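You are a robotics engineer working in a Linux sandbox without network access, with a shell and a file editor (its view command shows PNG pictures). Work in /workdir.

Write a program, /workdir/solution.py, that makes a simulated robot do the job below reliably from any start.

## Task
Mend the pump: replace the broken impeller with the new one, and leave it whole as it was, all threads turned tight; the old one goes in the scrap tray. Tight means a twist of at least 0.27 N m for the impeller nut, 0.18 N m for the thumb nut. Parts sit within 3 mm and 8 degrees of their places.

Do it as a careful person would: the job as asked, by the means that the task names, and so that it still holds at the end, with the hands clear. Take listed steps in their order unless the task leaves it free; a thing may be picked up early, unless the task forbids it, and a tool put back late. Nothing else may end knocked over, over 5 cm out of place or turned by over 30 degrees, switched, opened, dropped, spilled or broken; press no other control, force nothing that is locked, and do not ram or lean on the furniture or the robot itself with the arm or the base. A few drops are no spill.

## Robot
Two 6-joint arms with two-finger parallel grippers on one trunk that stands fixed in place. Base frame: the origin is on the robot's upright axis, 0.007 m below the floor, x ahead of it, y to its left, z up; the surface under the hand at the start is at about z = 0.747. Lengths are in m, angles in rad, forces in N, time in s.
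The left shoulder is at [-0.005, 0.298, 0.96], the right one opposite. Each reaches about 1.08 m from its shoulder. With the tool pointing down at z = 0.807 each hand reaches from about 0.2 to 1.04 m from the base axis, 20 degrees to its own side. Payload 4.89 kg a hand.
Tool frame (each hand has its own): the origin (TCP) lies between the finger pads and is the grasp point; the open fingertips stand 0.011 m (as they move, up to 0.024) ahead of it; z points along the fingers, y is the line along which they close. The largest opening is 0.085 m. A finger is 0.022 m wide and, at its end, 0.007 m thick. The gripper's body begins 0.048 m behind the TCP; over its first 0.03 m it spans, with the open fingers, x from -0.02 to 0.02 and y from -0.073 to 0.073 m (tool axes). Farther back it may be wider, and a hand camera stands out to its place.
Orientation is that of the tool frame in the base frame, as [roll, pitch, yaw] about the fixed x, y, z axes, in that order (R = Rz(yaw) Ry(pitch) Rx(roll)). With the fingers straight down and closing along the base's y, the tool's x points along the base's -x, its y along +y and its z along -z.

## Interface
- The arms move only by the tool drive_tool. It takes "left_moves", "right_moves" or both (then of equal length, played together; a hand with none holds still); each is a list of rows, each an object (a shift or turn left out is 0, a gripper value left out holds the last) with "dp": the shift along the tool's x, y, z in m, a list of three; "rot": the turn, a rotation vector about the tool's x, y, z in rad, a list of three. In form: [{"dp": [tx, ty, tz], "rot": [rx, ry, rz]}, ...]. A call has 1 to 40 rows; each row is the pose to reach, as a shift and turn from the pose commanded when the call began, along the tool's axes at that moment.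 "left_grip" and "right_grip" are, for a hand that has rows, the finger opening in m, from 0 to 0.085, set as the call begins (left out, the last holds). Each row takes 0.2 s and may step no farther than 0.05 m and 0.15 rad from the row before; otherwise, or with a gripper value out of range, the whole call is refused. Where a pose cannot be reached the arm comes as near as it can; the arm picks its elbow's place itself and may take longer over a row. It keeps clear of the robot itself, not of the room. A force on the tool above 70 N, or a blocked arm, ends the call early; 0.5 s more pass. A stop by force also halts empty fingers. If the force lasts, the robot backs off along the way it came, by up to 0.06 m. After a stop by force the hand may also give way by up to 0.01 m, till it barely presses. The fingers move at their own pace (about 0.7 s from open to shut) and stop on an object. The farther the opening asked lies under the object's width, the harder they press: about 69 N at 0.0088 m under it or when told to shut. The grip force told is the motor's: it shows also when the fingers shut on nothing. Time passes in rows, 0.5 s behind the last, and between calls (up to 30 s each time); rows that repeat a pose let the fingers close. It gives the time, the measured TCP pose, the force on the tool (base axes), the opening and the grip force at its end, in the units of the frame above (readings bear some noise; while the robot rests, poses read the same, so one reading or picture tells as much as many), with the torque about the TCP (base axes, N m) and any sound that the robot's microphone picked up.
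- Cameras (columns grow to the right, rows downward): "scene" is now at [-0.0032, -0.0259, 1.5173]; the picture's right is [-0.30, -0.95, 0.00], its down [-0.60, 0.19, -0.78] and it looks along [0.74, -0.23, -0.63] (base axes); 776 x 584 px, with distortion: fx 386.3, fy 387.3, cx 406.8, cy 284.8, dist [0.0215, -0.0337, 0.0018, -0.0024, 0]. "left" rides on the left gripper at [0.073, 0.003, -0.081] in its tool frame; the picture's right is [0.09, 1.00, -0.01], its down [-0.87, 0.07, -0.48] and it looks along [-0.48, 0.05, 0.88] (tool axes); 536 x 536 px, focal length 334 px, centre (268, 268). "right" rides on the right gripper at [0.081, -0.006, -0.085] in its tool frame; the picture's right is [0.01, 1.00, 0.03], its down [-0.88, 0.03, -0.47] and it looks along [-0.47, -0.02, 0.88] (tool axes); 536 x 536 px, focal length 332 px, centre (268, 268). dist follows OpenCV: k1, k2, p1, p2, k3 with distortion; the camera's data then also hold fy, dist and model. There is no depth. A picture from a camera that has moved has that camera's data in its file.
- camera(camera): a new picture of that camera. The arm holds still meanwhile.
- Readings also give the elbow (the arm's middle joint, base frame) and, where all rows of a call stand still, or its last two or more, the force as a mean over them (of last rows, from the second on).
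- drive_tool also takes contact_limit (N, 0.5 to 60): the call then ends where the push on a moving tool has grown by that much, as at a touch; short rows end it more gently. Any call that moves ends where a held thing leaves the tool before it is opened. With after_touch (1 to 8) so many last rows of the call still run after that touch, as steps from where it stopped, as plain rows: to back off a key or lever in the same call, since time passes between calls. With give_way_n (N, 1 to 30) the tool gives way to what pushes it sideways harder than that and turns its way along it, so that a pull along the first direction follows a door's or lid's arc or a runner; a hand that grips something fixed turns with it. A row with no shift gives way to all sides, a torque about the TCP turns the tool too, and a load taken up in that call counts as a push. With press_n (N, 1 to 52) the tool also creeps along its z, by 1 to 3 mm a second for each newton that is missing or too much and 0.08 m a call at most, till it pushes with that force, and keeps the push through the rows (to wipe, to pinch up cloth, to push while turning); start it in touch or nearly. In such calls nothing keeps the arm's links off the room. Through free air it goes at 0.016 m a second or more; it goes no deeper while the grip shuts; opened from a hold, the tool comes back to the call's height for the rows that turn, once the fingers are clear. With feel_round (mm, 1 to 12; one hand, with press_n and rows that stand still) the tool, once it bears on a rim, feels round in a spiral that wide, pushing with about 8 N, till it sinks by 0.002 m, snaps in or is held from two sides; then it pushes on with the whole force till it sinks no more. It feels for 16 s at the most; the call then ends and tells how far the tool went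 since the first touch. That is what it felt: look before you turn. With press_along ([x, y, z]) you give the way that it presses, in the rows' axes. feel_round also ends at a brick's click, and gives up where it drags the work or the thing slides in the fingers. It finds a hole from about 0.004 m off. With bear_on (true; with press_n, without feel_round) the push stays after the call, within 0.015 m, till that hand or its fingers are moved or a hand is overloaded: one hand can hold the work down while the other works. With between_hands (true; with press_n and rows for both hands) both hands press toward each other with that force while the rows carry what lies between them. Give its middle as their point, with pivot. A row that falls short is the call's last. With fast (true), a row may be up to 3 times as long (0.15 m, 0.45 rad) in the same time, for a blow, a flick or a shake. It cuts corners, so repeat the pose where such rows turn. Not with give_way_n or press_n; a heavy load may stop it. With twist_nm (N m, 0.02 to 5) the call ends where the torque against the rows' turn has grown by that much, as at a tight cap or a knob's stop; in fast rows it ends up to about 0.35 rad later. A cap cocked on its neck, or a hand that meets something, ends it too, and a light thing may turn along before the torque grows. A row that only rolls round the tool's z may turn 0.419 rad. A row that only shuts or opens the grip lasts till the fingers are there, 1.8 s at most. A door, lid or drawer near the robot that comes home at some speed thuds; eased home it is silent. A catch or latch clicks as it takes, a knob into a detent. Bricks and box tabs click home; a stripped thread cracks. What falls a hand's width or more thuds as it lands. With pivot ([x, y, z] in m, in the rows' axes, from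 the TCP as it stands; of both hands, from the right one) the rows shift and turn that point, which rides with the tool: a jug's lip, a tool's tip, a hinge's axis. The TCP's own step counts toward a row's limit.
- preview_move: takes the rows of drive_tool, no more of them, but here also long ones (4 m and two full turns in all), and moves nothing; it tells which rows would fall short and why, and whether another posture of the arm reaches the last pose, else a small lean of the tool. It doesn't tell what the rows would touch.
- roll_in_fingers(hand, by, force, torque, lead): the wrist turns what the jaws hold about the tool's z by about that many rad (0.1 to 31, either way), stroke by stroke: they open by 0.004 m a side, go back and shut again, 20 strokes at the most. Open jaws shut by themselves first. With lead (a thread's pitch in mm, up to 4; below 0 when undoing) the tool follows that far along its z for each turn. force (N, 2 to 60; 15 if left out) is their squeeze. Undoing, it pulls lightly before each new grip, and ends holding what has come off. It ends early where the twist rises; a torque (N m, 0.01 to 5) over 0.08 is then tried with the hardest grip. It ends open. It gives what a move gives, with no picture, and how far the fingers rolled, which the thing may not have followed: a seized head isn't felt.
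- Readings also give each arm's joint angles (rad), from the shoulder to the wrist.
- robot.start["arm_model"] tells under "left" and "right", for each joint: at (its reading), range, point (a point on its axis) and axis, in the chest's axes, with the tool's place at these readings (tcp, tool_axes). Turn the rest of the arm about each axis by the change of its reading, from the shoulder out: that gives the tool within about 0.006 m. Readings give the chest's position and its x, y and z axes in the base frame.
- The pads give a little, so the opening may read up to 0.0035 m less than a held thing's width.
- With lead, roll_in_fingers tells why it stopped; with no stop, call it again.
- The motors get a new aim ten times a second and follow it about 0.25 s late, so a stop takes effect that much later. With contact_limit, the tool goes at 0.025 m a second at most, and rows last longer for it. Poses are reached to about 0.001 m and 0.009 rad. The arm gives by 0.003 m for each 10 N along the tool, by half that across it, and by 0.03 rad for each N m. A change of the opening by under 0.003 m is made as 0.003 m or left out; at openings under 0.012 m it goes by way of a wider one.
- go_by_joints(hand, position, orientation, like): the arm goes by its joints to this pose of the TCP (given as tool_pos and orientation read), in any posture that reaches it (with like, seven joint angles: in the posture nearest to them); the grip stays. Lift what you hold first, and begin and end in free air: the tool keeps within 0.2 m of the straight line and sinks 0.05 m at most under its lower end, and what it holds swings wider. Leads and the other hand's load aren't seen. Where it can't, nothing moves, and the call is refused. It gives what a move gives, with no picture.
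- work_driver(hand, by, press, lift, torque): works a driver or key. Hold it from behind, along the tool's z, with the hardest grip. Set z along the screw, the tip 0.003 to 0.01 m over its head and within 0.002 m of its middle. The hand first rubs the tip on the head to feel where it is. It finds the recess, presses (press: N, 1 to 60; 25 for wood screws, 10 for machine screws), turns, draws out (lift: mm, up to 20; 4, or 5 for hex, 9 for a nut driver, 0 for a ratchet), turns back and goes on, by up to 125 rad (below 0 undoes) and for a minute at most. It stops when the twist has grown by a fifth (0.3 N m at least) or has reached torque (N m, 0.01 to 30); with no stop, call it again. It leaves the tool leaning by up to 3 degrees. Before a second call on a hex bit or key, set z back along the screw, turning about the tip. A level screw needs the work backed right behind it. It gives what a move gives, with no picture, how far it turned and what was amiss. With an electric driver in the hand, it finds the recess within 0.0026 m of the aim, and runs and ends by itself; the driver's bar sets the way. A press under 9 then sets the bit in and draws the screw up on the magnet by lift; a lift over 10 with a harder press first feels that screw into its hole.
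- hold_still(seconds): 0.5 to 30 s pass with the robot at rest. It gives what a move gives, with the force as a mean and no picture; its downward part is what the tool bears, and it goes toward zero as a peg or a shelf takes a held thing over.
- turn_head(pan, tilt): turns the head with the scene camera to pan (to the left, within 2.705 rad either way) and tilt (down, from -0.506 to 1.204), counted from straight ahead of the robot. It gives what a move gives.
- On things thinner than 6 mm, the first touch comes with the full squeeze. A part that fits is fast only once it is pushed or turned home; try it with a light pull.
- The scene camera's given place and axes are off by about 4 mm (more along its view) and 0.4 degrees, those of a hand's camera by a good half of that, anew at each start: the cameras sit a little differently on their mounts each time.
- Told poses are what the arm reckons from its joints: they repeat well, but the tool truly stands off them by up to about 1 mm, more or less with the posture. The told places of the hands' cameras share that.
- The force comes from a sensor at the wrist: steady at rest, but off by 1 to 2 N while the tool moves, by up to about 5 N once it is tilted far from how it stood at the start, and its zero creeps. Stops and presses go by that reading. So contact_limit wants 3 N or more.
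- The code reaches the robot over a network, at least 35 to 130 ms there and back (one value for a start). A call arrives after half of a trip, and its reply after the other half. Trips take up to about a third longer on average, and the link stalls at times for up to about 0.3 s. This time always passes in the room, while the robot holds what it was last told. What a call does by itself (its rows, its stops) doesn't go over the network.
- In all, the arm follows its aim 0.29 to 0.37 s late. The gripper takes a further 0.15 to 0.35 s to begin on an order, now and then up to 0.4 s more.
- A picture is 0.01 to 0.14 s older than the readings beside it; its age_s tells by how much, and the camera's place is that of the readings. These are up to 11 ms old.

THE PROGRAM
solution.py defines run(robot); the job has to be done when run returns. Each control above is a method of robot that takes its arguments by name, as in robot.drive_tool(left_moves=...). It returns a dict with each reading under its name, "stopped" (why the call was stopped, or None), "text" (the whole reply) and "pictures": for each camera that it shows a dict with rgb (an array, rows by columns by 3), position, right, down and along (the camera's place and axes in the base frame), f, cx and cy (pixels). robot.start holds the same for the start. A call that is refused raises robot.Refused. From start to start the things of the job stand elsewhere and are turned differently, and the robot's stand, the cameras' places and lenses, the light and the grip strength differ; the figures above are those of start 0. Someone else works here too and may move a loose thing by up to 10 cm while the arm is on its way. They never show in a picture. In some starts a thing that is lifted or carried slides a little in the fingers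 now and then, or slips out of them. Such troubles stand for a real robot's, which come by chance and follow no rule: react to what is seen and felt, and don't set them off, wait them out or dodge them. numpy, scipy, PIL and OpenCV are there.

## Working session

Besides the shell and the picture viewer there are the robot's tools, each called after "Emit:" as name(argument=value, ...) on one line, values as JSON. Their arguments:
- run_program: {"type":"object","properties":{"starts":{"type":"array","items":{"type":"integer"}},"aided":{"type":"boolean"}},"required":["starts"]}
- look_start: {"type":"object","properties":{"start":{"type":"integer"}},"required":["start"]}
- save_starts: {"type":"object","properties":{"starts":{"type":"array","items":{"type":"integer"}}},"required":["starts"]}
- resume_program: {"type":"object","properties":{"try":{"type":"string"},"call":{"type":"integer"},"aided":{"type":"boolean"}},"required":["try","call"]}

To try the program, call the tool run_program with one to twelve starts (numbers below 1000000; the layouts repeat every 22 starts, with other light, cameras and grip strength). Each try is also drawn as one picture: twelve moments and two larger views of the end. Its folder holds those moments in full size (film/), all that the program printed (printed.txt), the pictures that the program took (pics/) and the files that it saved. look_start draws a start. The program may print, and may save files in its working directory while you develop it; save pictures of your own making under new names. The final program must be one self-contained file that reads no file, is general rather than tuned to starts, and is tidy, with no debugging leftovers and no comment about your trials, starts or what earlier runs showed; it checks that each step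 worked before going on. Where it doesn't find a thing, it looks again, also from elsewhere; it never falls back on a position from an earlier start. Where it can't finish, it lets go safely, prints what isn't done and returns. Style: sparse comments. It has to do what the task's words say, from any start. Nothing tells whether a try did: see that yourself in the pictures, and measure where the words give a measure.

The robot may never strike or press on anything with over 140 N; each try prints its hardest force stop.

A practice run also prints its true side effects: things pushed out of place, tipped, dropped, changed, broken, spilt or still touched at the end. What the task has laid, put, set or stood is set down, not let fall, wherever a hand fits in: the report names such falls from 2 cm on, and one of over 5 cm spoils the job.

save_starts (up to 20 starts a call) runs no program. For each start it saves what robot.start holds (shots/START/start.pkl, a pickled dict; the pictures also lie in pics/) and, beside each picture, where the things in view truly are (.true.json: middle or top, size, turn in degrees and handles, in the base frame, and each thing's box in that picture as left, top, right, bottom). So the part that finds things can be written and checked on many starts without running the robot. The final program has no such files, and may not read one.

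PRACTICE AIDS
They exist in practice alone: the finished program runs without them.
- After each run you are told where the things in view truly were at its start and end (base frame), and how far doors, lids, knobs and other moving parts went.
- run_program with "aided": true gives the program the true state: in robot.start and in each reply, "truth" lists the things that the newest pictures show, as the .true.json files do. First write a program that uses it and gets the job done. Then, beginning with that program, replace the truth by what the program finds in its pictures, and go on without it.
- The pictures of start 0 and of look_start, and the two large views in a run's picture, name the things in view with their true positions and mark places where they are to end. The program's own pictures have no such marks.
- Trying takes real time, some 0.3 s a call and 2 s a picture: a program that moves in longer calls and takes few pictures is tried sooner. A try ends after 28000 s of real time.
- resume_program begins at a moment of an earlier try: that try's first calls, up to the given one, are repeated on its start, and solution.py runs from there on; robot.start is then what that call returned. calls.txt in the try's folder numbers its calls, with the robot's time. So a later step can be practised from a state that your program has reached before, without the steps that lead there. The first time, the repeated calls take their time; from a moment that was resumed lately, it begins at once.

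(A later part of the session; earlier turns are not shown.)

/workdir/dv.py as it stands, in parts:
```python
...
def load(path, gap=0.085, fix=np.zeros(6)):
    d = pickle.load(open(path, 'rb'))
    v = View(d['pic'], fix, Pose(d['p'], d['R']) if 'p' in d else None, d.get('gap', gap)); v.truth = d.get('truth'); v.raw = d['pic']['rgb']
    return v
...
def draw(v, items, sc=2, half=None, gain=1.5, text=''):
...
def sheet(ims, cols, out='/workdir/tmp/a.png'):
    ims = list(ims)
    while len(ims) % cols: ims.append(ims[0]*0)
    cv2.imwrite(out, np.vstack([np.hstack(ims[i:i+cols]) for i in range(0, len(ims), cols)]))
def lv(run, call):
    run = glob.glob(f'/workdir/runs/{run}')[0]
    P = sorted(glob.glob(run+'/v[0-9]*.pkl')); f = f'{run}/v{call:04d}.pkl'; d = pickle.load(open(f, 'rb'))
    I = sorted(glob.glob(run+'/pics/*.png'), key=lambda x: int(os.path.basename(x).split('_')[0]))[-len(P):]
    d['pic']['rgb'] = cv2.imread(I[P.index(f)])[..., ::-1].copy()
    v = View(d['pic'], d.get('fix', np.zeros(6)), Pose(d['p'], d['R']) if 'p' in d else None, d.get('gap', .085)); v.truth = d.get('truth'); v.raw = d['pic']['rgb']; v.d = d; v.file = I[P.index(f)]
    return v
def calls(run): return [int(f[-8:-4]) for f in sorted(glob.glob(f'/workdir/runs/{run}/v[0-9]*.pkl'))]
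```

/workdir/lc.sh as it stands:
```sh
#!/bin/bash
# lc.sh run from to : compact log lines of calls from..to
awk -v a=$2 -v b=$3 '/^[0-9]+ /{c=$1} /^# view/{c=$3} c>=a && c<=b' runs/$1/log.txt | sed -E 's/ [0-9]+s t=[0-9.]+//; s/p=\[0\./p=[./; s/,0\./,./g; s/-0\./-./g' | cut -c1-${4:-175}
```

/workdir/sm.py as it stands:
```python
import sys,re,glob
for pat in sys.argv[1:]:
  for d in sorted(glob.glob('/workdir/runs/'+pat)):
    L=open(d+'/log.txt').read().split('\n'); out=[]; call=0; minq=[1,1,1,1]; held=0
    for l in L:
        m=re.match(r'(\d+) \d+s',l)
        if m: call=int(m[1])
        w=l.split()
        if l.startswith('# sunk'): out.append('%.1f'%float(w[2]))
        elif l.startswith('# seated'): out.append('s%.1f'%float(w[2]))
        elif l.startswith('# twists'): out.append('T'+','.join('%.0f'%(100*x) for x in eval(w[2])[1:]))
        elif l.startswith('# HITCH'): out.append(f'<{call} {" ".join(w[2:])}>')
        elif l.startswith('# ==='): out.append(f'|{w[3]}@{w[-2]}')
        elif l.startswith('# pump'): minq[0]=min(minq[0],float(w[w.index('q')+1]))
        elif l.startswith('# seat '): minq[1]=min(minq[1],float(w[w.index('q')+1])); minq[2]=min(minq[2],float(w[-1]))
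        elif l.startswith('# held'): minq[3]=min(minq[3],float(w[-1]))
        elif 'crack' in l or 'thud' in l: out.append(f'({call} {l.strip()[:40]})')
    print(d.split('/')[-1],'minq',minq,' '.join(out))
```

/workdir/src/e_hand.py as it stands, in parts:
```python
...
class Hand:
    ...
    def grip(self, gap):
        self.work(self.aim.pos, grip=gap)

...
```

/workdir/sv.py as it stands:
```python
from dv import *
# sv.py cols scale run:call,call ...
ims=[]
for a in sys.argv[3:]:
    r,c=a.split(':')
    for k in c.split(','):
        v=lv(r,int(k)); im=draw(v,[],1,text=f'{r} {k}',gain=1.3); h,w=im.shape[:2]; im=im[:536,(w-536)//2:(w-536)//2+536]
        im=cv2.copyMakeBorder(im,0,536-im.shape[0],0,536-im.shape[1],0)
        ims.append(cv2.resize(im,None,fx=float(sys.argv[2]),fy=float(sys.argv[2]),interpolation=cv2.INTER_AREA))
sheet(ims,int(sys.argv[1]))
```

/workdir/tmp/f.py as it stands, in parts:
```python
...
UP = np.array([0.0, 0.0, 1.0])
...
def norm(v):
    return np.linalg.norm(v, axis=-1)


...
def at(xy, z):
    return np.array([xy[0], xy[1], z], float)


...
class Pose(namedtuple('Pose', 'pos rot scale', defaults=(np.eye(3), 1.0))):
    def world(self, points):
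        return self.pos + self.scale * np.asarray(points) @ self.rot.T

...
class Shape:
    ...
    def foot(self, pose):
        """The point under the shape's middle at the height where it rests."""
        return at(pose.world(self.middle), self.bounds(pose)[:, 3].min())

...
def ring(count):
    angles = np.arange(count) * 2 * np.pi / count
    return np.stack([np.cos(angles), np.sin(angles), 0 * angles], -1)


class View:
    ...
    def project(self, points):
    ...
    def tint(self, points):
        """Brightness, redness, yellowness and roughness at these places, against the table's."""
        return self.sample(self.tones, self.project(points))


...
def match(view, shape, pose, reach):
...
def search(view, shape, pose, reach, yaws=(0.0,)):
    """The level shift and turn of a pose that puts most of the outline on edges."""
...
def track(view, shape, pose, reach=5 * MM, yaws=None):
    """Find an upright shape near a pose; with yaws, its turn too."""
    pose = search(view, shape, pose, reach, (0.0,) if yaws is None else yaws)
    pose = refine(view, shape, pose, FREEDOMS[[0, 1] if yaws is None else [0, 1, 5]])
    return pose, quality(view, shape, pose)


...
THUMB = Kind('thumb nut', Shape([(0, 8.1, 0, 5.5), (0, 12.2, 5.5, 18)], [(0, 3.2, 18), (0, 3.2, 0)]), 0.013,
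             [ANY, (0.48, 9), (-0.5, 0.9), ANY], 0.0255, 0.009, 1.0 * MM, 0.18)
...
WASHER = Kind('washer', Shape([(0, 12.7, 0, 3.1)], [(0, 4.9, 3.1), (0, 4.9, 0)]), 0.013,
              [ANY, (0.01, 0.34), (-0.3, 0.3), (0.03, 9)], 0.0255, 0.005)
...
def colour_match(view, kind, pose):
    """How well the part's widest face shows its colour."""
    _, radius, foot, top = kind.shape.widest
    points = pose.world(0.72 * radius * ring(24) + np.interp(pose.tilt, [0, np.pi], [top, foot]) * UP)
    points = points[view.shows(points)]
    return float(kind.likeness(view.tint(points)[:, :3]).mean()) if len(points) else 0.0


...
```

Emit:
run_program(starts=[38,39,40,41], aided=true)

```text
start 38: the program ran to its end; ended at 1723 s after 947 calls; force stops 0; side effects: none; picture: runs/026_start38/film.png
truly, at the start (base frame, m): spare sump pump middle [0.717, 0.077, 0.82], turned -81.0 degrees; new impeller middle [0.754, -0.149, 0.754], turned 10.0 degrees; intake cover middle [0.707, 0.076, 0.877], turned -81.0 degrees; impeller nut middle [0.707, 0.076, 0.891], turned -81.0 degrees; thumb nut middle [0.698, 0.135, 0.887], turned -130.0 degrees; thumb nut middle [0.716, 0.016, 0.887], turned -12.0 degrees; scrap top [0.707, 0.303, 0.747], turned -87.0 degrees; scrap tray middle [0.707, 0.303, 0.756], turned -87.0 degrees
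truly, at the end (base frame, m): spare sump pump middle [0.718, 0.077, 0.82], turned -80.0 degrees; impeller washer middle [0.447, -0.126, 0.745], turned 70.0 degrees; intake cover middle [0.47, 0.236, 0.769], turned -77.0 degrees; impeller nut middle [0.501, 0.075, 0.749], turned -157.0 degrees; thumb nut middle [0.443, 0.026, 0.752], turned 158.0 degrees; thumb nut middle [0.431, 0.103, 0.752], turned -157.0 degrees; broken impeller middle [0.709, 0.304, 0.758], turned -6.0 degrees; scrap top [0.707, 0.305, 0.747], turned -88.0 degrees; scrap tray middle [0.707, 0.305, 0.756], turned -88.0 degrees

start 39: the program ran to its end; ended at 1771 s after 1127 calls; force stops 0; side effects: none; picture: runs/026_start39/film.png
truly, at the start (base frame, m): spare sump pump middle [0.739, -0.17, 0.824], turned -100.0 degrees; new impeller middle [0.733, -0.346, 0.759], turned -11.0 degrees; intake cover middle [0.73, -0.169, 0.881], turned -100.0 degrees; thumb nut middle [0.741, -0.11, 0.889], turned -100.0 degrees; thumb nut middle [0.719, -0.227, 0.89], turned 39.0 degrees; scrap top [0.804, 0.147, 0.752], turned -100.0 degrees; sump pump leaflet middle [0.972, -0.46, 0.871], turned -90.0 degrees
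truly, at the end (base frame, m): spare sump pump middle [0.816, -0.142, 0.803], turned -34.0 degrees; new impeller middle [0.836, -0.094, 0.811], turned -42.0 degrees; impeller washer middle [0.674, -0.073, 0.75], turned 164.0 degrees; intake cover middle [0.484, -0.319, 0.774], turned -104.0 degrees; impeller nut middle [0.514, -0.419, 0.759], turned -51.0 degrees; thumb nut middle [0.454, -0.066, 0.757], turned 112.0 degrees; thumb nut middle [0.733, -0.131, 0.757], turned 172.0 degrees; broken impeller middle [0.803, 0.146, 0.763], turned -52.0 degrees; scrap top [0.804, 0.147, 0.752], turned -100.0 degrees
Hitch: the thumb nut is nowhere to be seen.

start 40: the program ran to its end; ended at 1726 s after 992 calls; force stops 0; side effects: none; picture: runs/026_start40/film.png
truly, at the start (base frame, m): spare sump pump middle [0.715, -0.058, 0.814], turned -85.0 degrees; new impeller middle [0.753, -0.286, 0.749], turned 4.0 degrees; intake cover middle [0.706, -0.059, 0.871], turned -85.0 degrees; impeller nut middle [0.706, -0.059, 0.885], turned 44.0 degrees; thumb nut middle [0.701, 0.0, 0.88], turned -133.0 degrees; thumb nut middle [0.711, -0.118, 0.88], turned 180.0 degrees; scrap top [0.735, 0.186, 0.743], turned -69.0 degrees; scrap tray middle [0.735, 0.186, 0.752], turned -69.0 degrees
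truly, at the end (base frame, m): spare sump pump middle [0.715, -0.069, 0.814], turned -59.0 degrees; new impeller middle [0.707, -0.074, 0.865], turned -73.0 degrees; impeller washer middle [0.744, 0.008, 0.75], turned 105.0 degrees; intake cover middle [0.495, -0.233, 0.764], turned -90.0 degrees; impeller nut middle [0.471, -0.104, 0.745], turned 55.0 degrees; thumb nut middle [0.514, -0.042, 0.747], turned -113.0 degrees; thumb nut middle [0.417, -0.047, 0.747], turned -157.0 degrees; broken impeller middle [0.737, 0.188, 0.753], turned -34.0 degrees; scrap top [0.735, 0.186, 0.743], turned -69.0 degrees; scrap tray middle [0.735, 0.186, 0.752], turned -69.0 degrees

start 41: the program ran to its end; ended at 1419 s after 810 calls; force stops 0; side effects: sp nut on the floor; picture: runs/026_start41/film.png
truly, at the start (base frame, m): spare sump pump middle [0.788, 0.045, 0.825], turned -76.0 degrees; new impeller middle [0.849, -0.192, 0.76], turned 24.0 degrees; intake cover middle [0.779, 0.043, 0.883], turned -76.0 degrees; thumb nut middle [0.765, 0.101, 0.891], turned -76.0 degrees; thumb nut middle [0.793, -0.015, 0.892], turned 91.0 degrees; scrap top [0.771, 0.337, 0.754], turned -100.0 degrees; scrap tray middle [0.771, 0.337, 0.763], turned -100.0 degrees
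truly, at the end (base frame, m): spare sump pump middle [0.788, 0.046, 0.825], turned -76.0 degrees; impeller washer middle [0.783, 0.269, 0.751], turned 91.0 degrees; intake cover middle [0.602, 0.217, 0.775], turned -71.0 degrees; impeller nut middle [0.431, -0.027, 0.015], turned 104.0 degrees; thumb nut middle [0.596, -0.093, 0.758], turned -61.0 degrees; thumb nut middle [0.568, 0.044, 0.758], turned 90.0 degrees; scrap tray middle [0.772, 0.345, 0.763], turned -96.0 degrees
Hitch: the fingers missed the washer.
```

```bash
cd /workdir; cat > dr.py <<'E'
import sys,re,glob,pickle,numpy as np
for d in sorted(glob.glob('/workdir/runs/'+sys.argv[1])):
    print('==',d[14:]); on=len(sys.argv)>2; call=0; out=''
    for l in open(d+'/log.txt'):
        l=l.strip(); m=re.match(r'(\d+) \d+s',l) or re.match(r'# view (\d+)',l)
        if m: call=int(m[1])
        if l.startswith('# @@ DROP'): on=True; print(out); out=l[10:]+':'
        if not on: continue
        if l.startswith('#   cand'):
            m=re.match(r'#   cand (.*?) (\[\[.*?\]\]) (\[.*?\])',l); f=eval(m[2])[0]; foot=np.array(eval(m[3]))
            T=[t for c in (call,call-2) for p in glob.glob(f'{d}/v{c:04d}.pkl') for t in pickle.load(open(p,'rb'))['truth'] or [] if m[1] in t['name']]
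            t=min(T,key=lambda t:np.linalg.norm(np.array(t['centre'][:2])*1000-foot[:2])) if T else None
            out+=f" {call}[{f[0]},{f[1]},{f[2]}"+(f"|{t['tilt']},{np.linalg.norm(np.array(t['centre'][:2])*1000-foot[:2]):.0f},{foot[2]-1000*t['foot_top_z'][0]:.0f}]" if t else "]")
        elif l.startswith('# way'): out+=' way(%.1f,%.1f,%.2f,%.2f)'%tuple(map(float,l.split()[2:6]))
        elif l.startswith('# HITCH'): out+=f' <{call} {l[8:]}>'
        elif l.startswith('# @@ READY'): out+=f' READY'
        elif 'thud' in l: out+=f' thud{call}'
        elif 'leant' in l or 'hardest' in l:
            if l[2:] not in out: out+=f' ({call} {l[2:]})'
    print(out)
E
python3 dr.py '026_*' | cut -c1-900; python3 sm.py '026_*' | cut -c1-200
```

```text
== 026_start38

thumb nut 338: 343[0,95,104|0,1,0] 348[0,91,96|0,1,-0] 369[179,89,139|180,0,1] 374[179,77,102|180,1,1] way(2.0,0.0,0.50,-1.00) <394 the left arm fell short> 404[89,87,104|90,1,3] 409[91,72,58|90,1,5] way(0.9,1.2,-0.38,0.50) 429[48,97,116|47,0,5] 434[47,94,109|47,1,7] way(0.2,-0.0,-0.25,0.50) 457[0,99,113|0,1,3] 462[0,96,107|0,1,0] READY
impeller nut 462: 467[0,99,108|0,1,-1] 488[8,100,104|0,1,-0] 493[0,98,107|0,0,0] READY
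washer 493: 499[0,94,93|0,2,2] thud507 517[89,82,39] 522[59,29,0] 527[53,44,0] 534[86,72,39|0,222,-8] 539[133,44,0|0,396,-12] 547[110,37,0|0,1,0] 551[135,36,0|0,305,19] 559[83,88,70|0,217,-12] 564[136,37,0|0,368,9] 571[76,97,88|0,477,1] <572 the right arm fell short> 584[119,78,52|0,479,-1] 589[133,80,59|0,488,-2] 596[28,57,0|0,687,-2] 601[50,38,0|0,515,-3] 608[101,33,0|0,1,-1] 616[109,30,0|0,1,-0] 620[85,60,0|0,305,18] 628[105,32,0|0,1,1] 635[75,92,80|0,482,-8] 640[49,81,59|0,492,-7] 647[119,68,0|0,718,-18] <648 the left arm fell short> 659[123,34,0|0,803,-5] 663[85,43,0|0,507,3] 670[111,34,0|0,1,-1] 678[104,39,0|0,0,1] 682[149,47,0|0,305,18] 690[96,96,85|0,219,-7] 695[107,30,0|0,397,-8] 702[129,36,0|0,749,3] 707[135,59,0|0,709,-50] 712[21,44,0|0,337,17] 717[89,86,66|0,275,10] 722[146,99,98|0,487,-6] 729[44,89,72|0,490,4] 735[148,78,56|0,486,8] way(0.3,0.5,0.12,0.50) <741 the fingers la
impeller nut 742: 749[0,99,109|0,1,0] 768[100,71,50|90,68,6] 773[89,96,97|90,1,4] 779[149,55,0|90,116,9] 784[88,80,73|90,1,7] 789[89,79,75|90,0,4] way(2.6,-1.9,0.25,-1.00) 813[17,100,101|0,1,-0] 818[0,97,105|0,1,0] READY
thumb nut 818: 824[0,86,87|0,0,-0] 844[84,42,0|47,4,8] 848[101,28,0|47,191,10] 856[49,92,96|47,1,5] <857 the left arm fell short> 868[49,92,98|47,0,6] 873[48,84,78|47,1,6] way(0.2,-1.0,0.38,-0.50) 896[0,97,110|0,1,3] 901[2,85,84|0,1,-0] READY
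impeller nut 901: 906[0,96,102|0,1,0] 924[2,93,96|3,1,1] 929[2,90,91|3,1,1] way(0.0,0.0,0.00,0.00) 947[0,98,106|0,0,-1] READY
== 026_start39

thumb nut 339: 344[71,57,0|0,0,2] 348[0,100,116|0,1,-2] 353[67,56,0|0,0,0] 361[0,96,107|0,0,1] 366[70,61,0|0,1,0] 370[0,29,0|0,221,1] 375[80,43,0|0,396,36] 382[0,96,108|0,0,2] 387[53,48,0|0,0,0] 391[55,74,28|0,13,-8] 397[0,96,108|0,0,2] 402[54,47,0|0,0,2] 407[114,46,0|0,427,16] 414[0,97,110|0,1,4] 419[50,49,0|0,0,1] 423[5,47,0|0,9,8] 428[75,68,0|0,423,-49] 433[40,50,0|0,435,1] 438[52,17,0|0,732,-0] 442[0,92,100|0,1,-2] 447[51,53,0|0,0,1] 452[0,100,110|0,1,-3] 457[55,54,0|0,0,0] 462[0,96,108|0,1,1] 467[55,49,0|0,1,1] 472[82,66,0|0,456,-40] <472 the thumb nut is nowhere to be seen> 477[54,53,0|0,0,1] 481[0,100,116|0,1,-3] 486[70,58,0|0,0,1] 494[0,96,108|0,1,3] 499[135,46,0|0,0,0] 503[0,30,0|0,219,-6] 508[84,50,0|0,395,40] 515[0,95,105|0,1,-2] 520[43,56,0|0,0,2] 524[0,30,0|0,224,-12] 529[120,54,0|0,421,17] 536[0,98,112|0,0,1] 541[69,57,0|0,1,0] 545[81,41,0|0,0,0] 550[66,61,0|0,397,28] 555[1
impeller nut 702: 707[0,99,109|0,1,2] 730[91,88,83|90,3,-1] 735[90,92,93|90,1,5] way(5.8,0.4,0.50,-1.00) 758[15,100,102|0,2,-3] 763[0,98,107|0,1,0] READY
washer 763: 769[0,94,95|0,1,0] thud776 786[0,98,102|180,1,-2] 791[177,94,93|180,0,-1] way(0.0,0.0,0.25,0.25) 813[0,88,83|180,0,1] READY
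impeller nut 813: 819[0,96,103|0,1,0] thud829 839[176,90,131|180,1,1] 844[178,80,100|180,0,0] way(3.0,-1.8,-1.00,0.50) thud858 <858 the impeller nut slipped out of the fingers> <885 the pump does not show clearly> <909 the pump does not show clearly>
thumb nut 909: 914[55,57,0|0,0,0] 918[0,98,113|0,1,-2] 923[0,88,90|0,1,-0] way(0.0,0.0,0.25,0.25) 945[0,92,100|0,0,1] thud953 <979 the pump does not show clearly> <1003 the pump does not show clearly> <1027 the pump does not show clearly>
washer 1027: 1032[0,89,85|180,1,0] thud1042 <1071 the pump does not show clearly> <1099 the pump does not show clearly> <1127 the pump does not show clearly>
== 026_start40

thumb nut 331: 336[0,95,104|0,1,1] 356[90,91,99|90,1,6] 361[91,94,103|90,1,4] way(0.5,-0.1,0.50,-1.00) 380[0,100,116|0,1,1] 385[0,94,104|0,1,-0] READY
impeller nut 385: 390[0,99,109|0,1,1] 411[3,99,108|0,1,2] 416[0,97,104|0,0,-1] READY
washer 416: 422[0,94,94|0,1,-1] thud430 440[0,98,104|180,1,2] 446[0,94,95|180,2,1] way(0.0,0.0,0.00,0.00) 468[0,97,100|180,0,-0] READY
impeller nut 468: 474[0,97,104|0,1,-0] 492[167,92,128|180,0,-0] 497[179,89,131|180,1,1] way(3.2,-1.1,0.38,-1.00) 519[91,91,94|90,1,6] 524[91,91,92|90,0,3] way(0.5,-0.8,0.50,-1.00) 544[0,99,108|0,0,-2] 549[0,99,109|0,1,1] READY
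thumb nut 549: 555[0,94,103|0,0,-1] 576[104,30,0|0,1,-2] 580[11,91,79|0,2,-3] 585[0,94,113|0,1,-0] way(0.2,-1.3,0.50,0.50) 607[0,91,97|0,1,0] READY
washer 607: 612[0,95,96|180,0,-0] thud622 632[77,95,84|90,90,1] 637[117,62,0|90,45,1] 642[0,76,31|90,124,14] 647[104,76,48|90,137,10] 653[44,85,69|90,165,2] 659[118,80,57|90,230,2] 671[77,70,0|90,297,23] 676[74,92,80|90,165,-1] 681[145,63,0|90,101,15] 686[87,93,80|90,133,4] 691[138,95,89|90,163,3] 697[62,82,60|90,222,5] 703[62,80,56|90,352,6] 708[144,72,44|90,54,20] 713[26,98,99|90,194,-2] 719[62,82,59|90,179,2] 725[87,47,0|90,250,19] 730[115,79,51|90,88,39] 735[105,91,54|90,126,2] 741[102,76,47|90,121,-4] 747[54,34,0|90,183,-2] 752[86,82,59|90,181,9] <753 the right arm fell short> 764[48,42,0|90,399,1] 769[0,77,31|90,121,18] 774[71,75,43|90,67,-4] 780[47,72,27|90,133,-3] 786[40,93,85|90,233,0] 799[40,99,96|90,295,4] 804[59,81,35|90,374,5] 809[47,42,0|90,229,4] <810 the right arm fell short> 826[112,18,0|90,654,-14] 831[89,48,0|90,182,16] 842[67,51,0|90,380,0] 847[98,73,38|90,106,43] 852
impeller nut 916: 922[0,99,108|0,1,0] 942[38,57,0|90,563,5] 946[126,78,77|90,480,17] 951[46,22,0|90,560,4] 959[90,87,83|90,1,5] 964[91,94,99|90,1,4] way(0.5,-0.5,0.50,-1.00) 987[17,100,102|0,2,-2] 992[0,100,110|0,0,0] READY
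== 026_start41

thumb nut 346: 351[0,88,91|0,1,2] 372[2,96,106|0,1,1] 377[2,95,106|0,1,2] READY
impeller nut 377: 382[0,96,103|0,1,0] 406[169,97,148|180,1,-1] 411[178,90,135|180,0,2] way(2.0,0.0,0.50,-1.00) 434[90,80,68|90,2,5] 439[91,89,88|90,1,5] way(0.6,1.4,0.50,-1.00) 461[16,100,101|0,2,-3] 466[2,98,107|0,1,0] READY
washer 466: 472[0,93,92|0,1,2] <475 the fingers missed the washer> 480[0,88,58|0,1,1] 486[0,83,73|0,0,2] way(0.0,0.0,0.00,0.00) 508[2,87,81|0,1,1] thud518 528[23,47,0] 532[0,74,47] 537[44,72,44] 543[152,55,0] 555[40,33,0] 559[20,94,90] 564[178,93,92] way(2.6,-1.6,-0.50,-0.50) <572 the fingers missed the washer> 584[0,93,92|180,2,3] way(3.3,-1.6,-0.62,-0.62) <591 the fingers missed the washer> 603[0,94,95] way(3.9,0.0,0.25,0.25) <611 the fingers landed on the washer>
impeller nut 612: 618[0,96,102|0,1,1] thud629 637[166,41,0|0,457,733] 641[56,35,0|0,511,740] 648[101,79,71|0,486,728] 653[88,47,0|0,440,748] 657[96,75,66|0,522,744] 662[148,43,0|0,572,753] 666[91,59,0|0,442,753] 670[105,54,0|0,498,742] 678[101,76,63|0,486,733] 683[85,43,0|0,440,749] 687[93,62,0|0,442,755] 691[88,76,63|0,436,772] 695[87,50,0|0,574,744] 699[70,47,0|0,499,741] 707[101,80,72|0,434,732] 712[111,54,0|0,545,739] 716[106,73,47|0,442,735] 721[18,42,0|0,531,748] 725[107,82,60|0,535,744] 730[89,54,0|0,573,750] 735[0,1,0|0,509,738] 739[19,45,0|0,497,754] 743[58,43,0|0,447,742] 747[57,81,73|0,510,749] 752[144,47,0|0,499,748] 757[50,38,0|0,358,730] 762[61,68,0|0,313,783] <762 the impeller nut is nowhere to be seen>
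thumb nut 762: 768[0,91,98|0,1,2] 786[0,94,104|0,1,4] 791[0,91,97|0,1,1] way(0.0,0.0,0.00,0.00) 810[0,94,102|0,1,2] READY
026_start38 minq [0.657, 0.0, -0.383, 0.698] |1@27 |2@85 |3@150 |4@169 |5@227 |6@249 |7@272 11.1 s0.0 |8@338 <394 the left arm fell short> (507 > heard: thud) <572 the right arm fell short> <648 the l
026_start39 minq [0.242, 0.0, -0.411, 0.835] |1@27 |2@92 |3@149 |4@168 |5@226 |6@245 |7@292 10.5 s-0.1 |8@339 <471 the thumb nut is nowhere to be seen> <701 the thumb nut is nowhere to be seen> (776 >
026_start40 minq [0.741, 0.0, -0.537, 0.833] |1@27 |2@81 |3@138 |4@160 |5@224 |6@246 |7@290 11.2 s-0.1 |8@331 (430 > heard: thud) (622 > heard: thud) <753 the right arm fell short> <810 the right arm 
026_start41 minq [0.661, 0.0, -0.304, 0.798] |1@27 |2@93 |3@153 |4@175 |5@234 |6@253 |7@278 11.2 s-0.1 |8@346 <475 the fingers missed the washer> (518 > heard: thud) <572 the fingers missed the washer
```

```bash
cd /workdir && python3 sv.py 4 0.55 026_start39:348,353,844,862 026_start38:517,547,571,856 026_start40:497,632,637,691 026_start41:480,564,584,603 2>&1 | tail -1; python3 - <<'E'
from dv import *
print(calls('026_start39')[-130:-100])
for r,cs,name,kind in (('026_start39',(346,348,351,353),'thumb nut',THUMB),('026_start38',(545,547,608),'impeller washer',WASHER)):
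  st=pickle.load(open(f'runs/{r}/state3.pkl','rb')); sc=st['pump'][2]; T=st['table']
  for c in cs:
    v=lv(r,c)
    for t in v.truth:
        if t['name']==name:
            p,q=track(v,kind.shape,Pose(at(t['centre'],t['foot_top_z'][0]),np.eye(3),sc)); print(r,c,t['centre'],round(q,2),round(colour_match(v,kind,p),2),v.tint(p.world(0.009*ring(12)+kind.shape.top*UP)).mean(0).round(2))
E
```

```text
FileNotFoundError: [Errno 2] No such file or directory: '/workdir/runs/026_start39/v0862.pkl'
[758, 761, 763, 767, 769, 780, 782, 784, 786, 789, 791, 802, 811, 813, 817, 819, 832, 834, 837, 839, 842, 844, 856, 863, 865, 867, 869, 871, 873, 875]
026_start39 346 [0.519, -0.17, 0.757] 0.99 1.0 [-0.92  0.7   0.53  0.08]
026_start39 346 [0.574, -0.221, 0.757] 0.98 1.0 [-0.42  0.75  0.61  0.12]
026_start39 348 [0.519, -0.17, 0.757] 1.0 1.0 [-0.5   0.67  0.43  0.09]
026_start39 348 [0.574, -0.221, 0.757] 1.0 1.0 [-0.46  0.73  0.55  0.12]
026_start39 351 [0.519, -0.17, 0.757] 0.93 0.4 [-1.39  0.88  0.97  0.03]
026_start39 351 [0.574, -0.221, 0.757] 0.0 0.0 [-1.29  0.02  0.03  0.07]
026_start39 353 [0.519, -0.17, 0.757] 0.9 0.37 [-1.04  0.88  0.96  0.05]
026_start39 353 [0.574, -0.221, 0.757] 0.95 0.3 [-0.71  0.89  0.99  0.08]
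026_start38 545 [0.447, -0.126, 0.745] 1.0 0.0 [ 0.36 -0.06 -0.06  0.08]
026_start38 547 [0.447, -0.126, 0.745] 1.0 0.0 [ 0.55 -0.1  -0.08  0.08]
026_start38 608 [0.447, -0.126, 0.745] 1.0 0.0 [ 0.54 -0.13 -0.09  0.07]
```

```bash
cd /workdir && python3 sv.py 4 0.6 026_start39:348,353,844,863 026_start38:517,547,571,856 026_start40:497,632,637,691 026_start41:480,564,584,603 2>&1 | tail -1
```

```text
(no output)
```

View /workdir/tmp/a.png

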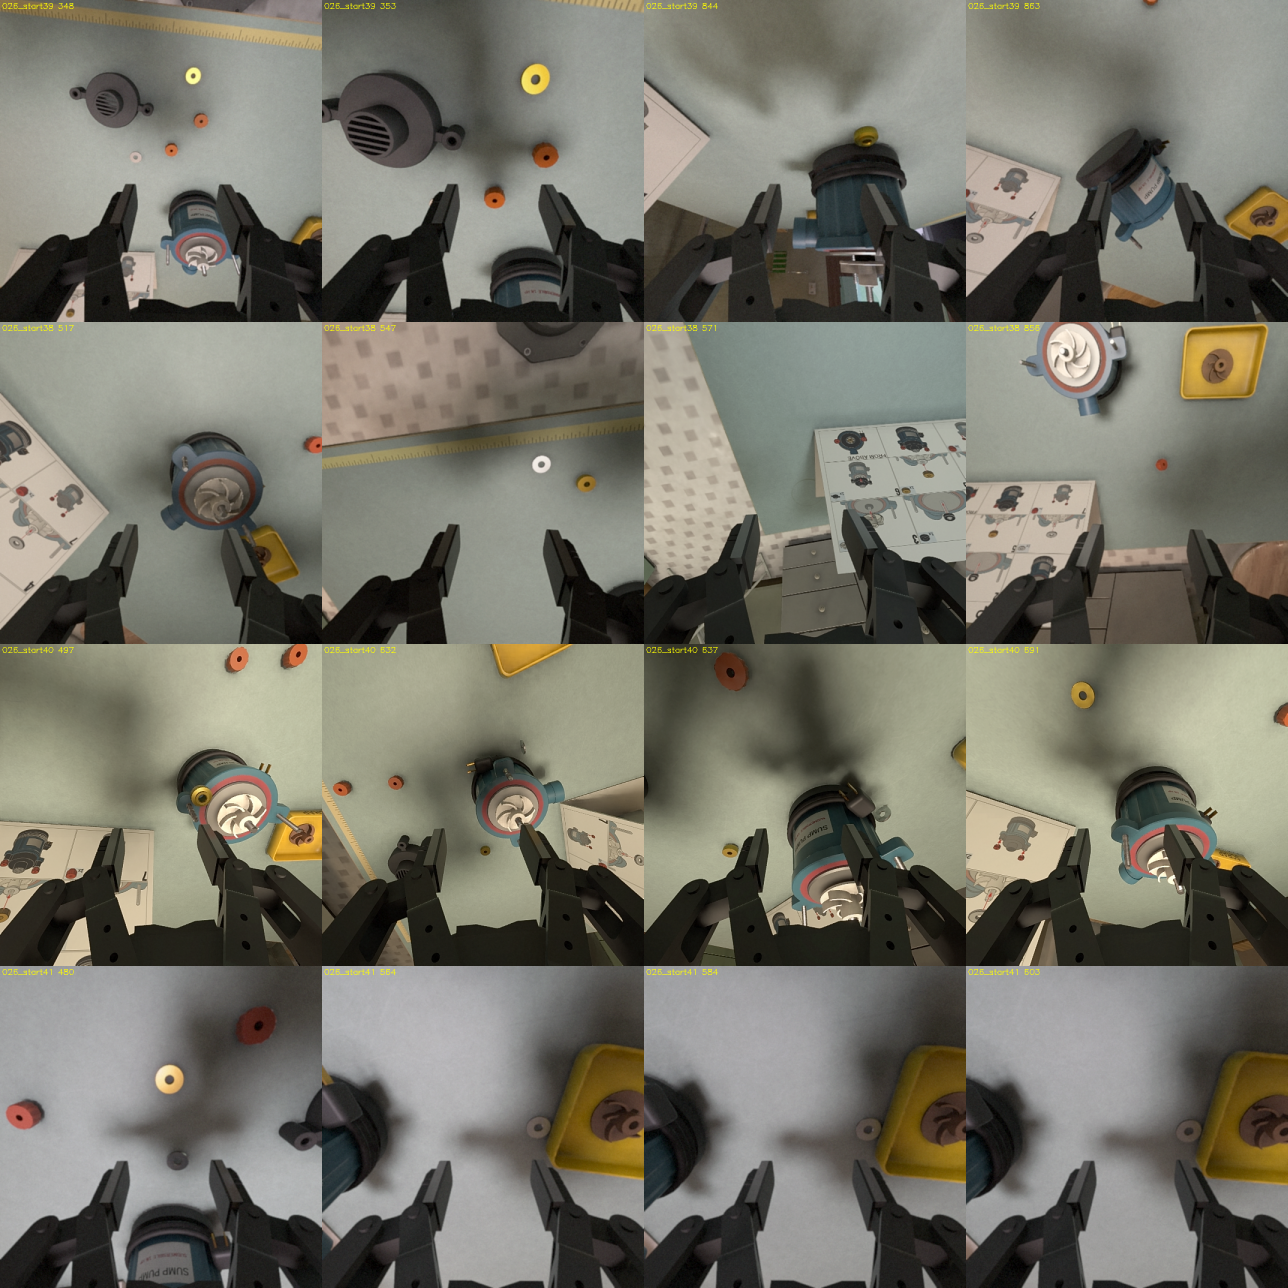

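```bash
cd /workdir && ./lc.sh 026_start39 844 858 170 | grep -v '^#   cand'; echo; ./lc.sh 026_start38 388 394 150; echo; ./lc.sh 026_start38 857 857 150; echo; ./lc.sh 026_start41 472 476 170;  ./lc.sh 026_start41 565 572 170; python3 - <<'E'
import pickle,glob
last=None
for f in sorted(glob.glob('/workdir/runs/026_start40/v0*.pkl')):
    for t in pickle.load(open(f,'rb'))['truth'] or []:
        if 'spare' in t['name'] and t['yaw']!=last: last=t['yaw']; print(f[-8:-4],t['centre'],last,end='; ')
print()
for c in (842,844):
  print([(t['name'],t['centre'],t['yaw']) for t in pickle.load(open(f'/workdir/runs/026_start39/v0{c}.pkl','rb'))['truth'] if 'spare' in t['name'] or 'impeller nut' in t['name']])
E
grep '# pump' runs/026_start39/log.txt | awk '{print $3,$4}' | sed -n 14,22p | tr '\n' ' '
```

```text
# view 844 right
# way 3.00 -1.78 -1.000 0.500
845 move_into_open.travel.go r p=[.7606,-.2872,.9443] e=[-1,-2,-5] z=[99,555] roll=-1.61 F=[0.8,-1.4,-2.0] Tz=0.08 g=0.0558 gf=0.0
846 move_into_open.travel.go r p=[.7351,-.2676,.9449] e=[-2,-3,2] z=[-285,125] roll=0.39 F=[0.8,.2,-1.0] Tz=0.01 g=0.0558 gf=0.0
847 move_into_open.travel.go r p=[.7165,-.2526,.9455] e=[2,-2,7] z=[168,822] roll=1.45 F=[1.2,-3.6,-2.4] Tz=0.24 g=0.0558 gf=0.1
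848 move_into_open.travel.go r p=[.7168,-.2527,.8196] e=[5,-3,-2] z=[174,823] roll=1.45 F=[0.9,-3.6,-2.5] Tz=0.2 g=0.0558 gf=0.0
849 pick.clasp.go r p=[.7104,-.2804,.7884] e=[1,8,-3] z=[172,825] roll=1.36 F=[0.7,-2.8,-2.0] Tz=0.17 g=0.0355 gf=0.1
850 clasp.settle.go r p=[.7103,-.2806,.7884] e=[0,6,-3] z=[171,824] roll=1.36 F=[0.7,-3.0,-2.1] Tz=0.17 g=0.0355 gf=0.1
851 clasp.settle.go r p=[.7105,-.2818,.7885] e=[2,-6,-2] z=[171,824] roll=1.36 F=[0.7,-2.8,-1.7] Tz=0.16 g=0.0355 gf=0.0
852 clasp.settle.go r p=[.7103,-.2807,.7895] e=[0,5,8] z=[171,824] roll=1.36 F=[0.8,-2.9,-2.2] Tz=0.18 g=0.0355 gf=0.0
853 pick.clasp.go r p=[.7162,-.2527,.7702] e=[-1,-3,4] z=[171,824] roll=1.45 F=[0.7,-3.6,-2.0] Tz=0.19 g=0.0355 gf=0.0
854 clasp.grip.work r p=[.7162,-.2528,.7706] e=[-1,-3,6] z=[173,825] roll=1.45 F=[0.4,-3.3,1.2] Tz=0.2 g=0.0226 gf=20.2
855 move_into_open.pick.go r p=[.7159,-.253,.7898] e=[-4,-5,-2] z=[173,824] roll=1.45 F=[0.7,-3.3,-2.9] Tz=0.16 g=0.0226 gf=19.4
# view 856 scene
857 set_down.travel.go r p=[.7157,-.2525,.9445] e=[-4,3,-3] z=[172,824] roll=1.45 F=[0.8,-3.6,-2.7] Tz=0.2 g=0.0222 gf=17.9
858 set_down.travel.go r p=[.6178,-.2252,.9446] e=[0,0,0] z=[-185,298] roll=0.97 F=[0.7,.1,-1.7] Tz=0.02 g=0.016 gf=0.0
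      > heard: thud
      > stopped in row 11 (right hand): the held thing left the tool; the commanded pose is now the measured one
# HITCH the impeller nut slipped out of the fingers

388 set_down.travel.go l p=[.6357,-.0894,.7957] e=[1,5,6] z=[355,764] roll=0.95 F=[0.5,-3.7,-1.4] Tz=0.16 g=0.024 gf=64.2
389 move_into_open.set_down.go l p=[.636,-.0901,.7762] e=[4,-2,1] z=[353,765] roll=0.95 F=[-.7,-3.9,-1.5] Tz=0.03 g=0.024 gf=64.6
390 set_down.lower.go l p=[.636,-.09,.7653] e=[2,0,0] z=[353,765] roll=0.95 F=[-.4,-3.6,-1.1] Tz=0.06 g=0.024 gf=64.0
      > stopped in row 11 (left hand): the force on the tool changed by as much as was asked; the commanded pose now lies on the row's line, as far al
391 release.grip.work l p=[.636,-.09,.7653] e=[2,0,0] z=[353,765] roll=0.95 F=[-.2,-3.2,-1.5] Tz=0.06 g=0.0376 gf=0.0
392 move_into_open.set_down.go l p=[.6359,-.0903,.8053] e=[1,-3,0] z=[353,764] roll=0.95 F=[-.8,-3.7,-1.6] Tz=0.0 g=0.0379 gf=0.0
393 look_at.travel.go l p=[.6362,-.0903,.9402] e=[3,-2,-5] z=[353,763] roll=0.95 F=[-.2,-4.5,-2.5] Tz=0.12 g=0.0379 gf=0.0
394 look_at.travel.go l p=[.6356,-.0871,.9439] e=[-47,-64,-190] z=[56,728] roll=0.72 F=[0.7,-2.8,-.8] Tz=0.03 g=0.0559 gf=0.0
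# HITCH the left arm fell short

857 look_at.travel.go l p=[.8768,.2078,1.0818] e=[-194,-111,-8] z=[9,-2] roll=-.09 F=[0.9,-.6,.8] Tz=-.02 g=0.0552 gf=0.0
# HITCH the left arm fell short

# view 472 left
#   cand washer [[0,93,92],[0,92,90],[0,17,0],[0,42,0],[0,48,0]] [619.8,90.6,751.4] [0.000,.000,1.000]
473 pick.clasp.go l p=[.6206,.0904,.783] e=[-2,-2,4] z=[4,-4] roll=-.32 F=[0.3,-.5,.4] Tz=-.01 g=0.0333 gf=0.1
474 pick.clasp.go l p=[.6205,.0902,.7733] e=[-3,-4,0] z=[4,-2] roll=-.32 F=[0.3,-.1,.7] Tz=-.02 g=0.0333 gf=0.3
      > stopped in row 11 (left hand): the force on the tool changed by as much as was asked; the commanded pose now lies on the row's line, as far along as the tool got
475 clasp.grip.work l p=[.6207,.0903,.7739] e=[-1,-3,6] z=[-5,-1] roll=-.32 F=[0.1,-1.3,2.8] Tz=-.03 g=0.0173 gf=0.1
# HITCH the fingers missed the washer
476 let_go.withdraw.go l p=[.6213,.0907,.8035] e=[5,1,2] z=[-5,-1] roll=-.32 F=[0.0,.3,-.4] Tz=-.02 g=0.0173 gf=0.1
565 move_into_open.travel.go l p=[.7837,.21,.9465] e=[0,2,0] z=[0,0] roll=-.10 F=[-.1,.0,-.6] Tz=-.01 g=0.0557 gf=0.1
566 move_into_open.travel.go l p=[.7838,.2543,.9461] e=[0,3,-4] z=[-1,476] roll=1.35 F=[-1.1,.4,-2.0] Tz=-.03 g=0.0557 gf=0.0
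567 move_into_open.travel.go l p=[.7839,.2544,.8234] e=[1,4,-3] z=[1,478] roll=1.35 F=[-.9,.5,-1.6] Tz=0.0 g=0.0557 gf=0.1
568 pick.clasp.go l p=[.7842,.2472,.785] e=[4,-6,0] z=[1,480] roll=1.33 F=[-1.0,.2,-2.4] Tz=-.02 g=0.0336 gf=0.0
569 clasp.settle.go l p=[.7836,.2484,.7849] e=[-2,6,-1] z=[1,480] roll=1.33 F=[-.8,-.2,-2.1] Tz=0.0 g=0.0336 gf=0.1
570 clasp.settle.go l p=[.7838,.2476,.7849] e=[0,-2,-1] z=[1,480] roll=1.33 F=[-.6,.2,-1.9] Tz=0.01 g=0.0336 gf=0.0
571 pick.clasp.go l p=[.784,.2533,.7757] e=[2,3,2] z=[-1,477] roll=1.35 F=[-1.0,.2,-1.8] Tz=-.02 g=0.0336 gf=0.0
      > stopped in row 13 (left hand): the force on the tool changed by as much as was asked; the commanded pose now lies on the row's line, as far along as the tool got
572 clasp.grip.work l p=[.7837,.2529,.7768] e=[-1,-1,13] z=[1,479] roll=1.35 F=[-.2,.1,1.9] Tz=0.01 g=0.0176 gf=0.7
# HITCH the fingers missed the washer
0003 [0.715, -0.058, 0.814] -85.0; 0216 [0.717, -0.057, 0.814] -77.0; 0507 [0.716, -0.059, 0.814] -79.0; 0594 [0.716, -0.059, 0.814] -78.0; 0747 [0.722, -0.059, 0.814] -71.0; 0780 [0.715, -0.069, 0.814] -59.0; 
[('spare sump pump', [0.739, -0.17, 0.824], -100.0), ('impeller nut', [0.719, -0.238, 0.754], 17.0)]
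[('spare sump pump', [0.739, -0.17, 0.824], -100.0), ('impeller nut', [0.719, -0.238, 0.754], 17.0)]
[789.3,-155.6,748.5] -19.3 [794.3,-144.7,748.5] -32.5 [789.4,-131.8,748.5] 121.0 [787.5,-136.9,748.5] 144.6 [798.2,-143.7,748.5] -33.9 [791.2,-138.4,748.5] -38.3 [796.4,-137.3,748.5] -91.7 [795.8,-142.2,748.5] -90.8 [785.8,-135.1,748.5] -65.9 
```

```bash
cd /workdir && ./lc.sh 026_start40 741 747 130 | grep -v '^#   cand'; ./lc.sh 026_start40 774 780 130 | grep -v '^#   cand'; echo;  ./lc.sh 026_start40 168 184 135 | grep -v '^#'; python3 - <<'E'
from dv import *
import re
ims=[]
for c in (802,856):
    v=lv('026_start39',c); px=v.project(np.array([.73,-.17,.8])).astype(int); ims.append(cv2.resize(draw(v,[],1)[px[1]-80:px[1]+70,px[0]-75:px[0]+125],None,fx=3,fy=3,interpolation=cv2.INTER_CUBIC))
sheet(ims,2)
for d in sorted(glob.glob('runs/02[246]*')):
    if not os.path.exists(d+'/state3.pkl'): continue
    st=pickle.load(open(d+'/state3.pkl','rb')); T=st['table']; w=False; out=[]
    for l in open(d+'/log.txt'):
        if l.startswith('#   cand'): w='washer' in l
        if l.startswith('# pump'): w=False
        if w and 'clasp.grip.work' in l:
            m=re.search(r'p=(\[.*?\]).*F=(\[.*?\]).* g=(\S+) gf=(\S+)',l); out.append('%.1f/%.0f/%.1f/%.0f'%(1000*(eval(m[1])[2]-T-0.024),eval(m[2])[2],1000*(float(m[3])-.0255*st['pump'][2]),float(m[4])))
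    print(d[5:],*out[:8])
E
```

```text
# view 741 right
742 look_at.travel.go r p=[.696,-.1328,.9337] e=[-6,0,-4] z=[-2,-4] roll=-.37 F=[-.3,.5,-.2] Tz=0.02 g=0.056 gf=0.1
743 look_at.travel.go r p=[.7259,-.139,.9343] e=[6,-4,2] z=[-5,392] roll=-1.52 F=[-.4,.6,1.1] Tz=-.03 g=0.056 gf=0.1
744 look_at.travel.go r p=[.7249,-.1381,.8633] e=[-4,5,3] z=[-7,392] roll=-1.51 F=[0.1,.8,1.6] Tz=0.0 g=0.056 gf=0.0
# view 745 right
746 find.look_twice.go r p=[.775,-.1363,.8829] e=[-1,7,-3] z=[-12,390] roll=-1.52 F=[-.3,.3,1.5] Tz=-.01 g=0.056 gf=0.1
# view 747 right
# view 774 right
775 look_at.travel.go r p=[.6854,-.1488,.9338] e=[-1,-1,-3] z=[-2,2] roll=0.21 F=[-.1,.2,-.5] Tz=0.02 g=0.056 gf=0.0
776 look_at.travel.go r p=[.6627,.0055,.9338] e=[-1,2,-3] z=[210,-214] roll=1.31 F=[-1.1,.2,-.2] Tz=0.05 g=0.056 gf=0.0
777 look_at.travel.go r p=[.6629,.0054,.8422] e=[1,1,-4] z=[207,-216] roll=1.32 F=[-1.5,.1,-.1] Tz=0.06 g=0.056 gf=0.0
# view 778 right
779 find.look_twice.go r p=[.627,-.0292,.8623] e=[1,2,-1] z=[206,-214] roll=1.30 F=[-.9,.4,-.8] Tz=0.03 g=0.056 gf=0.2
# view 780 right

168 clasp.settle.go r p=[.7063,-.0578,.9205] e=[0,5,1] z=[-1,-2] roll=2.90 F=[0.3,-.5,.1] Tz=0.04 g=0.036 gf=0.0
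169 clasp.settle.go r p=[.7063,-.0578,.9205] e=[0,5,1] z=[0,7] roll=2.89 F=[0.0,-.2,.2] Tz=0.01 g=0.0364 gf=0.0
170 clasp.settle.go r p=[.7062,-.0588,.9203] e=[-1,-5,-1] z=[0,7] roll=2.89 F=[0.0,.1,-.2] Tz=0.02 g=0.0364 gf=0.1
171 take_off.clasp.go r p=[.7065,-.0586,.9059] e=[2,-3,1] z=[-1,-2] roll=2.90 F=[-.1,-.2,.4] Tz=0.03 g=0.036 gf=0.1
172 clasp.grip.work r p=[.7064,-.0584,.906] e=[0,0,1] z=[-2,-1] roll=2.90 F=[0.2,-.1,.4] Tz=0.0 g=0.0232 gf=30.8
173 __enter__.steadied.go l p=[.6916,.1213,.909] e=[3,0,-8] z=[73,-901] roll=1.58 F=[-1.6,1.3,-.4] Tz=0.23 g=0.0404 gf=0.1
174 __enter__.steadied.go l p=[.6983,.0438,.8595] e=[5,5,-6] z=[73,-900] roll=1.29 F=[-1.6,1.1,-.4] Tz=0.23 g=0.0404 gf=0.0
175 __enter__.steadied.go l p=[.6997,.0215,.8499] e=[0,-1,1] z=[75,-900] roll=1.22 F=[-1.2,1.4,-.3] Tz=0.18 g=0.0404 gf=0.0
176 steadied.grip.work l p=[.6997,.0215,.8499] e=[0,-1,0] z=[73,-900] roll=1.22 F=[-2.4,2.4,-.5] Tz=0.2 g=0.0248 gf=32.4
177 undo.grip.work r p=[.7065,-.0585,.906] e=[1,-1,1] z=[-5,4] roll=2.90 F=[0.7,-.6,.7] Tz=0.0 g=0.0232 gf=30.5
178 undo.stroke.work r p=[.7066,-.0583,.9064] e=[2,1,-2] z=[1,-2] roll=-.00 F=[0.1,-.3,.3] Tz=0.02 g=0.0232 gf=30.9
179 release.grip.work l p=[.6996,.0214,.8499] e=[-1,-2,0] z=[73,-900] roll=1.22 F=[-1.7,1.5,-.4] Tz=0.25 g=0.0404 gf=0.1
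180 __exit__.steadied.go l p=[.6909,.1219,.9093] e=[-4,6,-5] z=[78,-902] roll=1.58 F=[-1.3,.8,-.7] Tz=0.16 g=0.0404 gf=0.0
181 undo.stroke.work r p=[.7066,-.0583,.9069] e=[2,1,-1] z=[2,2] roll=-2.90 F=[0.6,-.5,.1] Tz=0.01 g=0.0232 gf=30.6
182 release.grip.work r p=[.7065,-.0583,.9069] e=[1,1,-1] z=[2,2] roll=-2.90 F=[0.0,-.4,-.1] Tz=0.04 g=0.032 gf=0.0
183 regrip.roll_to.work r p=[.7069,-.0584,.9072] e=[4,0,3] z=[1,-1] roll=2.90 F=[-.1,-.2,-.1] Tz=0.02 g=0.0324 gf=0.0
184 regrip.grip.work r p=[.7068,-.0584,.9073] e=[1,0,2] z=[1,-1] roll=2.90 F=[-.1,-.1,.1] Tz=0.01 g=0.0228 gf=24.2
022_start26 0.3/3/0.5/65 0.8/3/0.5/66 0.5/2/0.5/64
022_start27 0.1/4/0.2/56 0.1/3/0.2/57
022_start28 0.4/4/-0.6/51 0.6/4/-0.9/49 0.2/4/-1.3/52 0.3/3/-1.3/52
022_start29 0.1/3/-1.6/39 0.2/3/-1.6/40 0.0/3/-1.6/40
022_start30 0.0/4/-0.2/50 0.1/3/-0.2/49
022_start31 -0.1/3/-0.0/49 0.5/4/-0.0/44
022_start32 -0.1/3/-1.7/38 0.0/3/-1.7/38
022_start33 0.0/4/0.1/73 0.3/3/0.1/73
022_start34 0.1/3/0.4/50 -0.1/2/0.4/50 0.0/2/0.4/49
022_start35 0.0/3/0.4/37 -0.4/4/0.4/37
022_start36 0.0/4/0.5/33 0.0/4/0.5/33
022_start37 -0.1/3/-0.5/21 -0.1/3/-0.5/21
024_start28 0.7/3/-0.6/53 0.5/4/-0.6/49 0.5/4/-0.9/50 -0.1/4/-0.9/53
024_start29 0.1/4/0.5/50 0.0/4/0.5/51
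024_start35 -0.4/4/0.4/37 -0.5/3/0.4/37
024_start36 0.1/4/0.5/33 0.2/5/0.5/33
026_start38 0.1/3/0.2/52
026_start39 -0.1/2/0.6/27 1.8/3/-1.8/20 0.0/2/0.2/27
026_start40 -0.1/3/0.1/30 -0.4/2/-0.3/31 0.4/3/-0.3/31
026_start41 0.2/3/-7.2/0 0.0/3/0.3/61 0.1/2/0.3/61 3.1/2/-6.9/1 2.6/-0/-6.6/1
```

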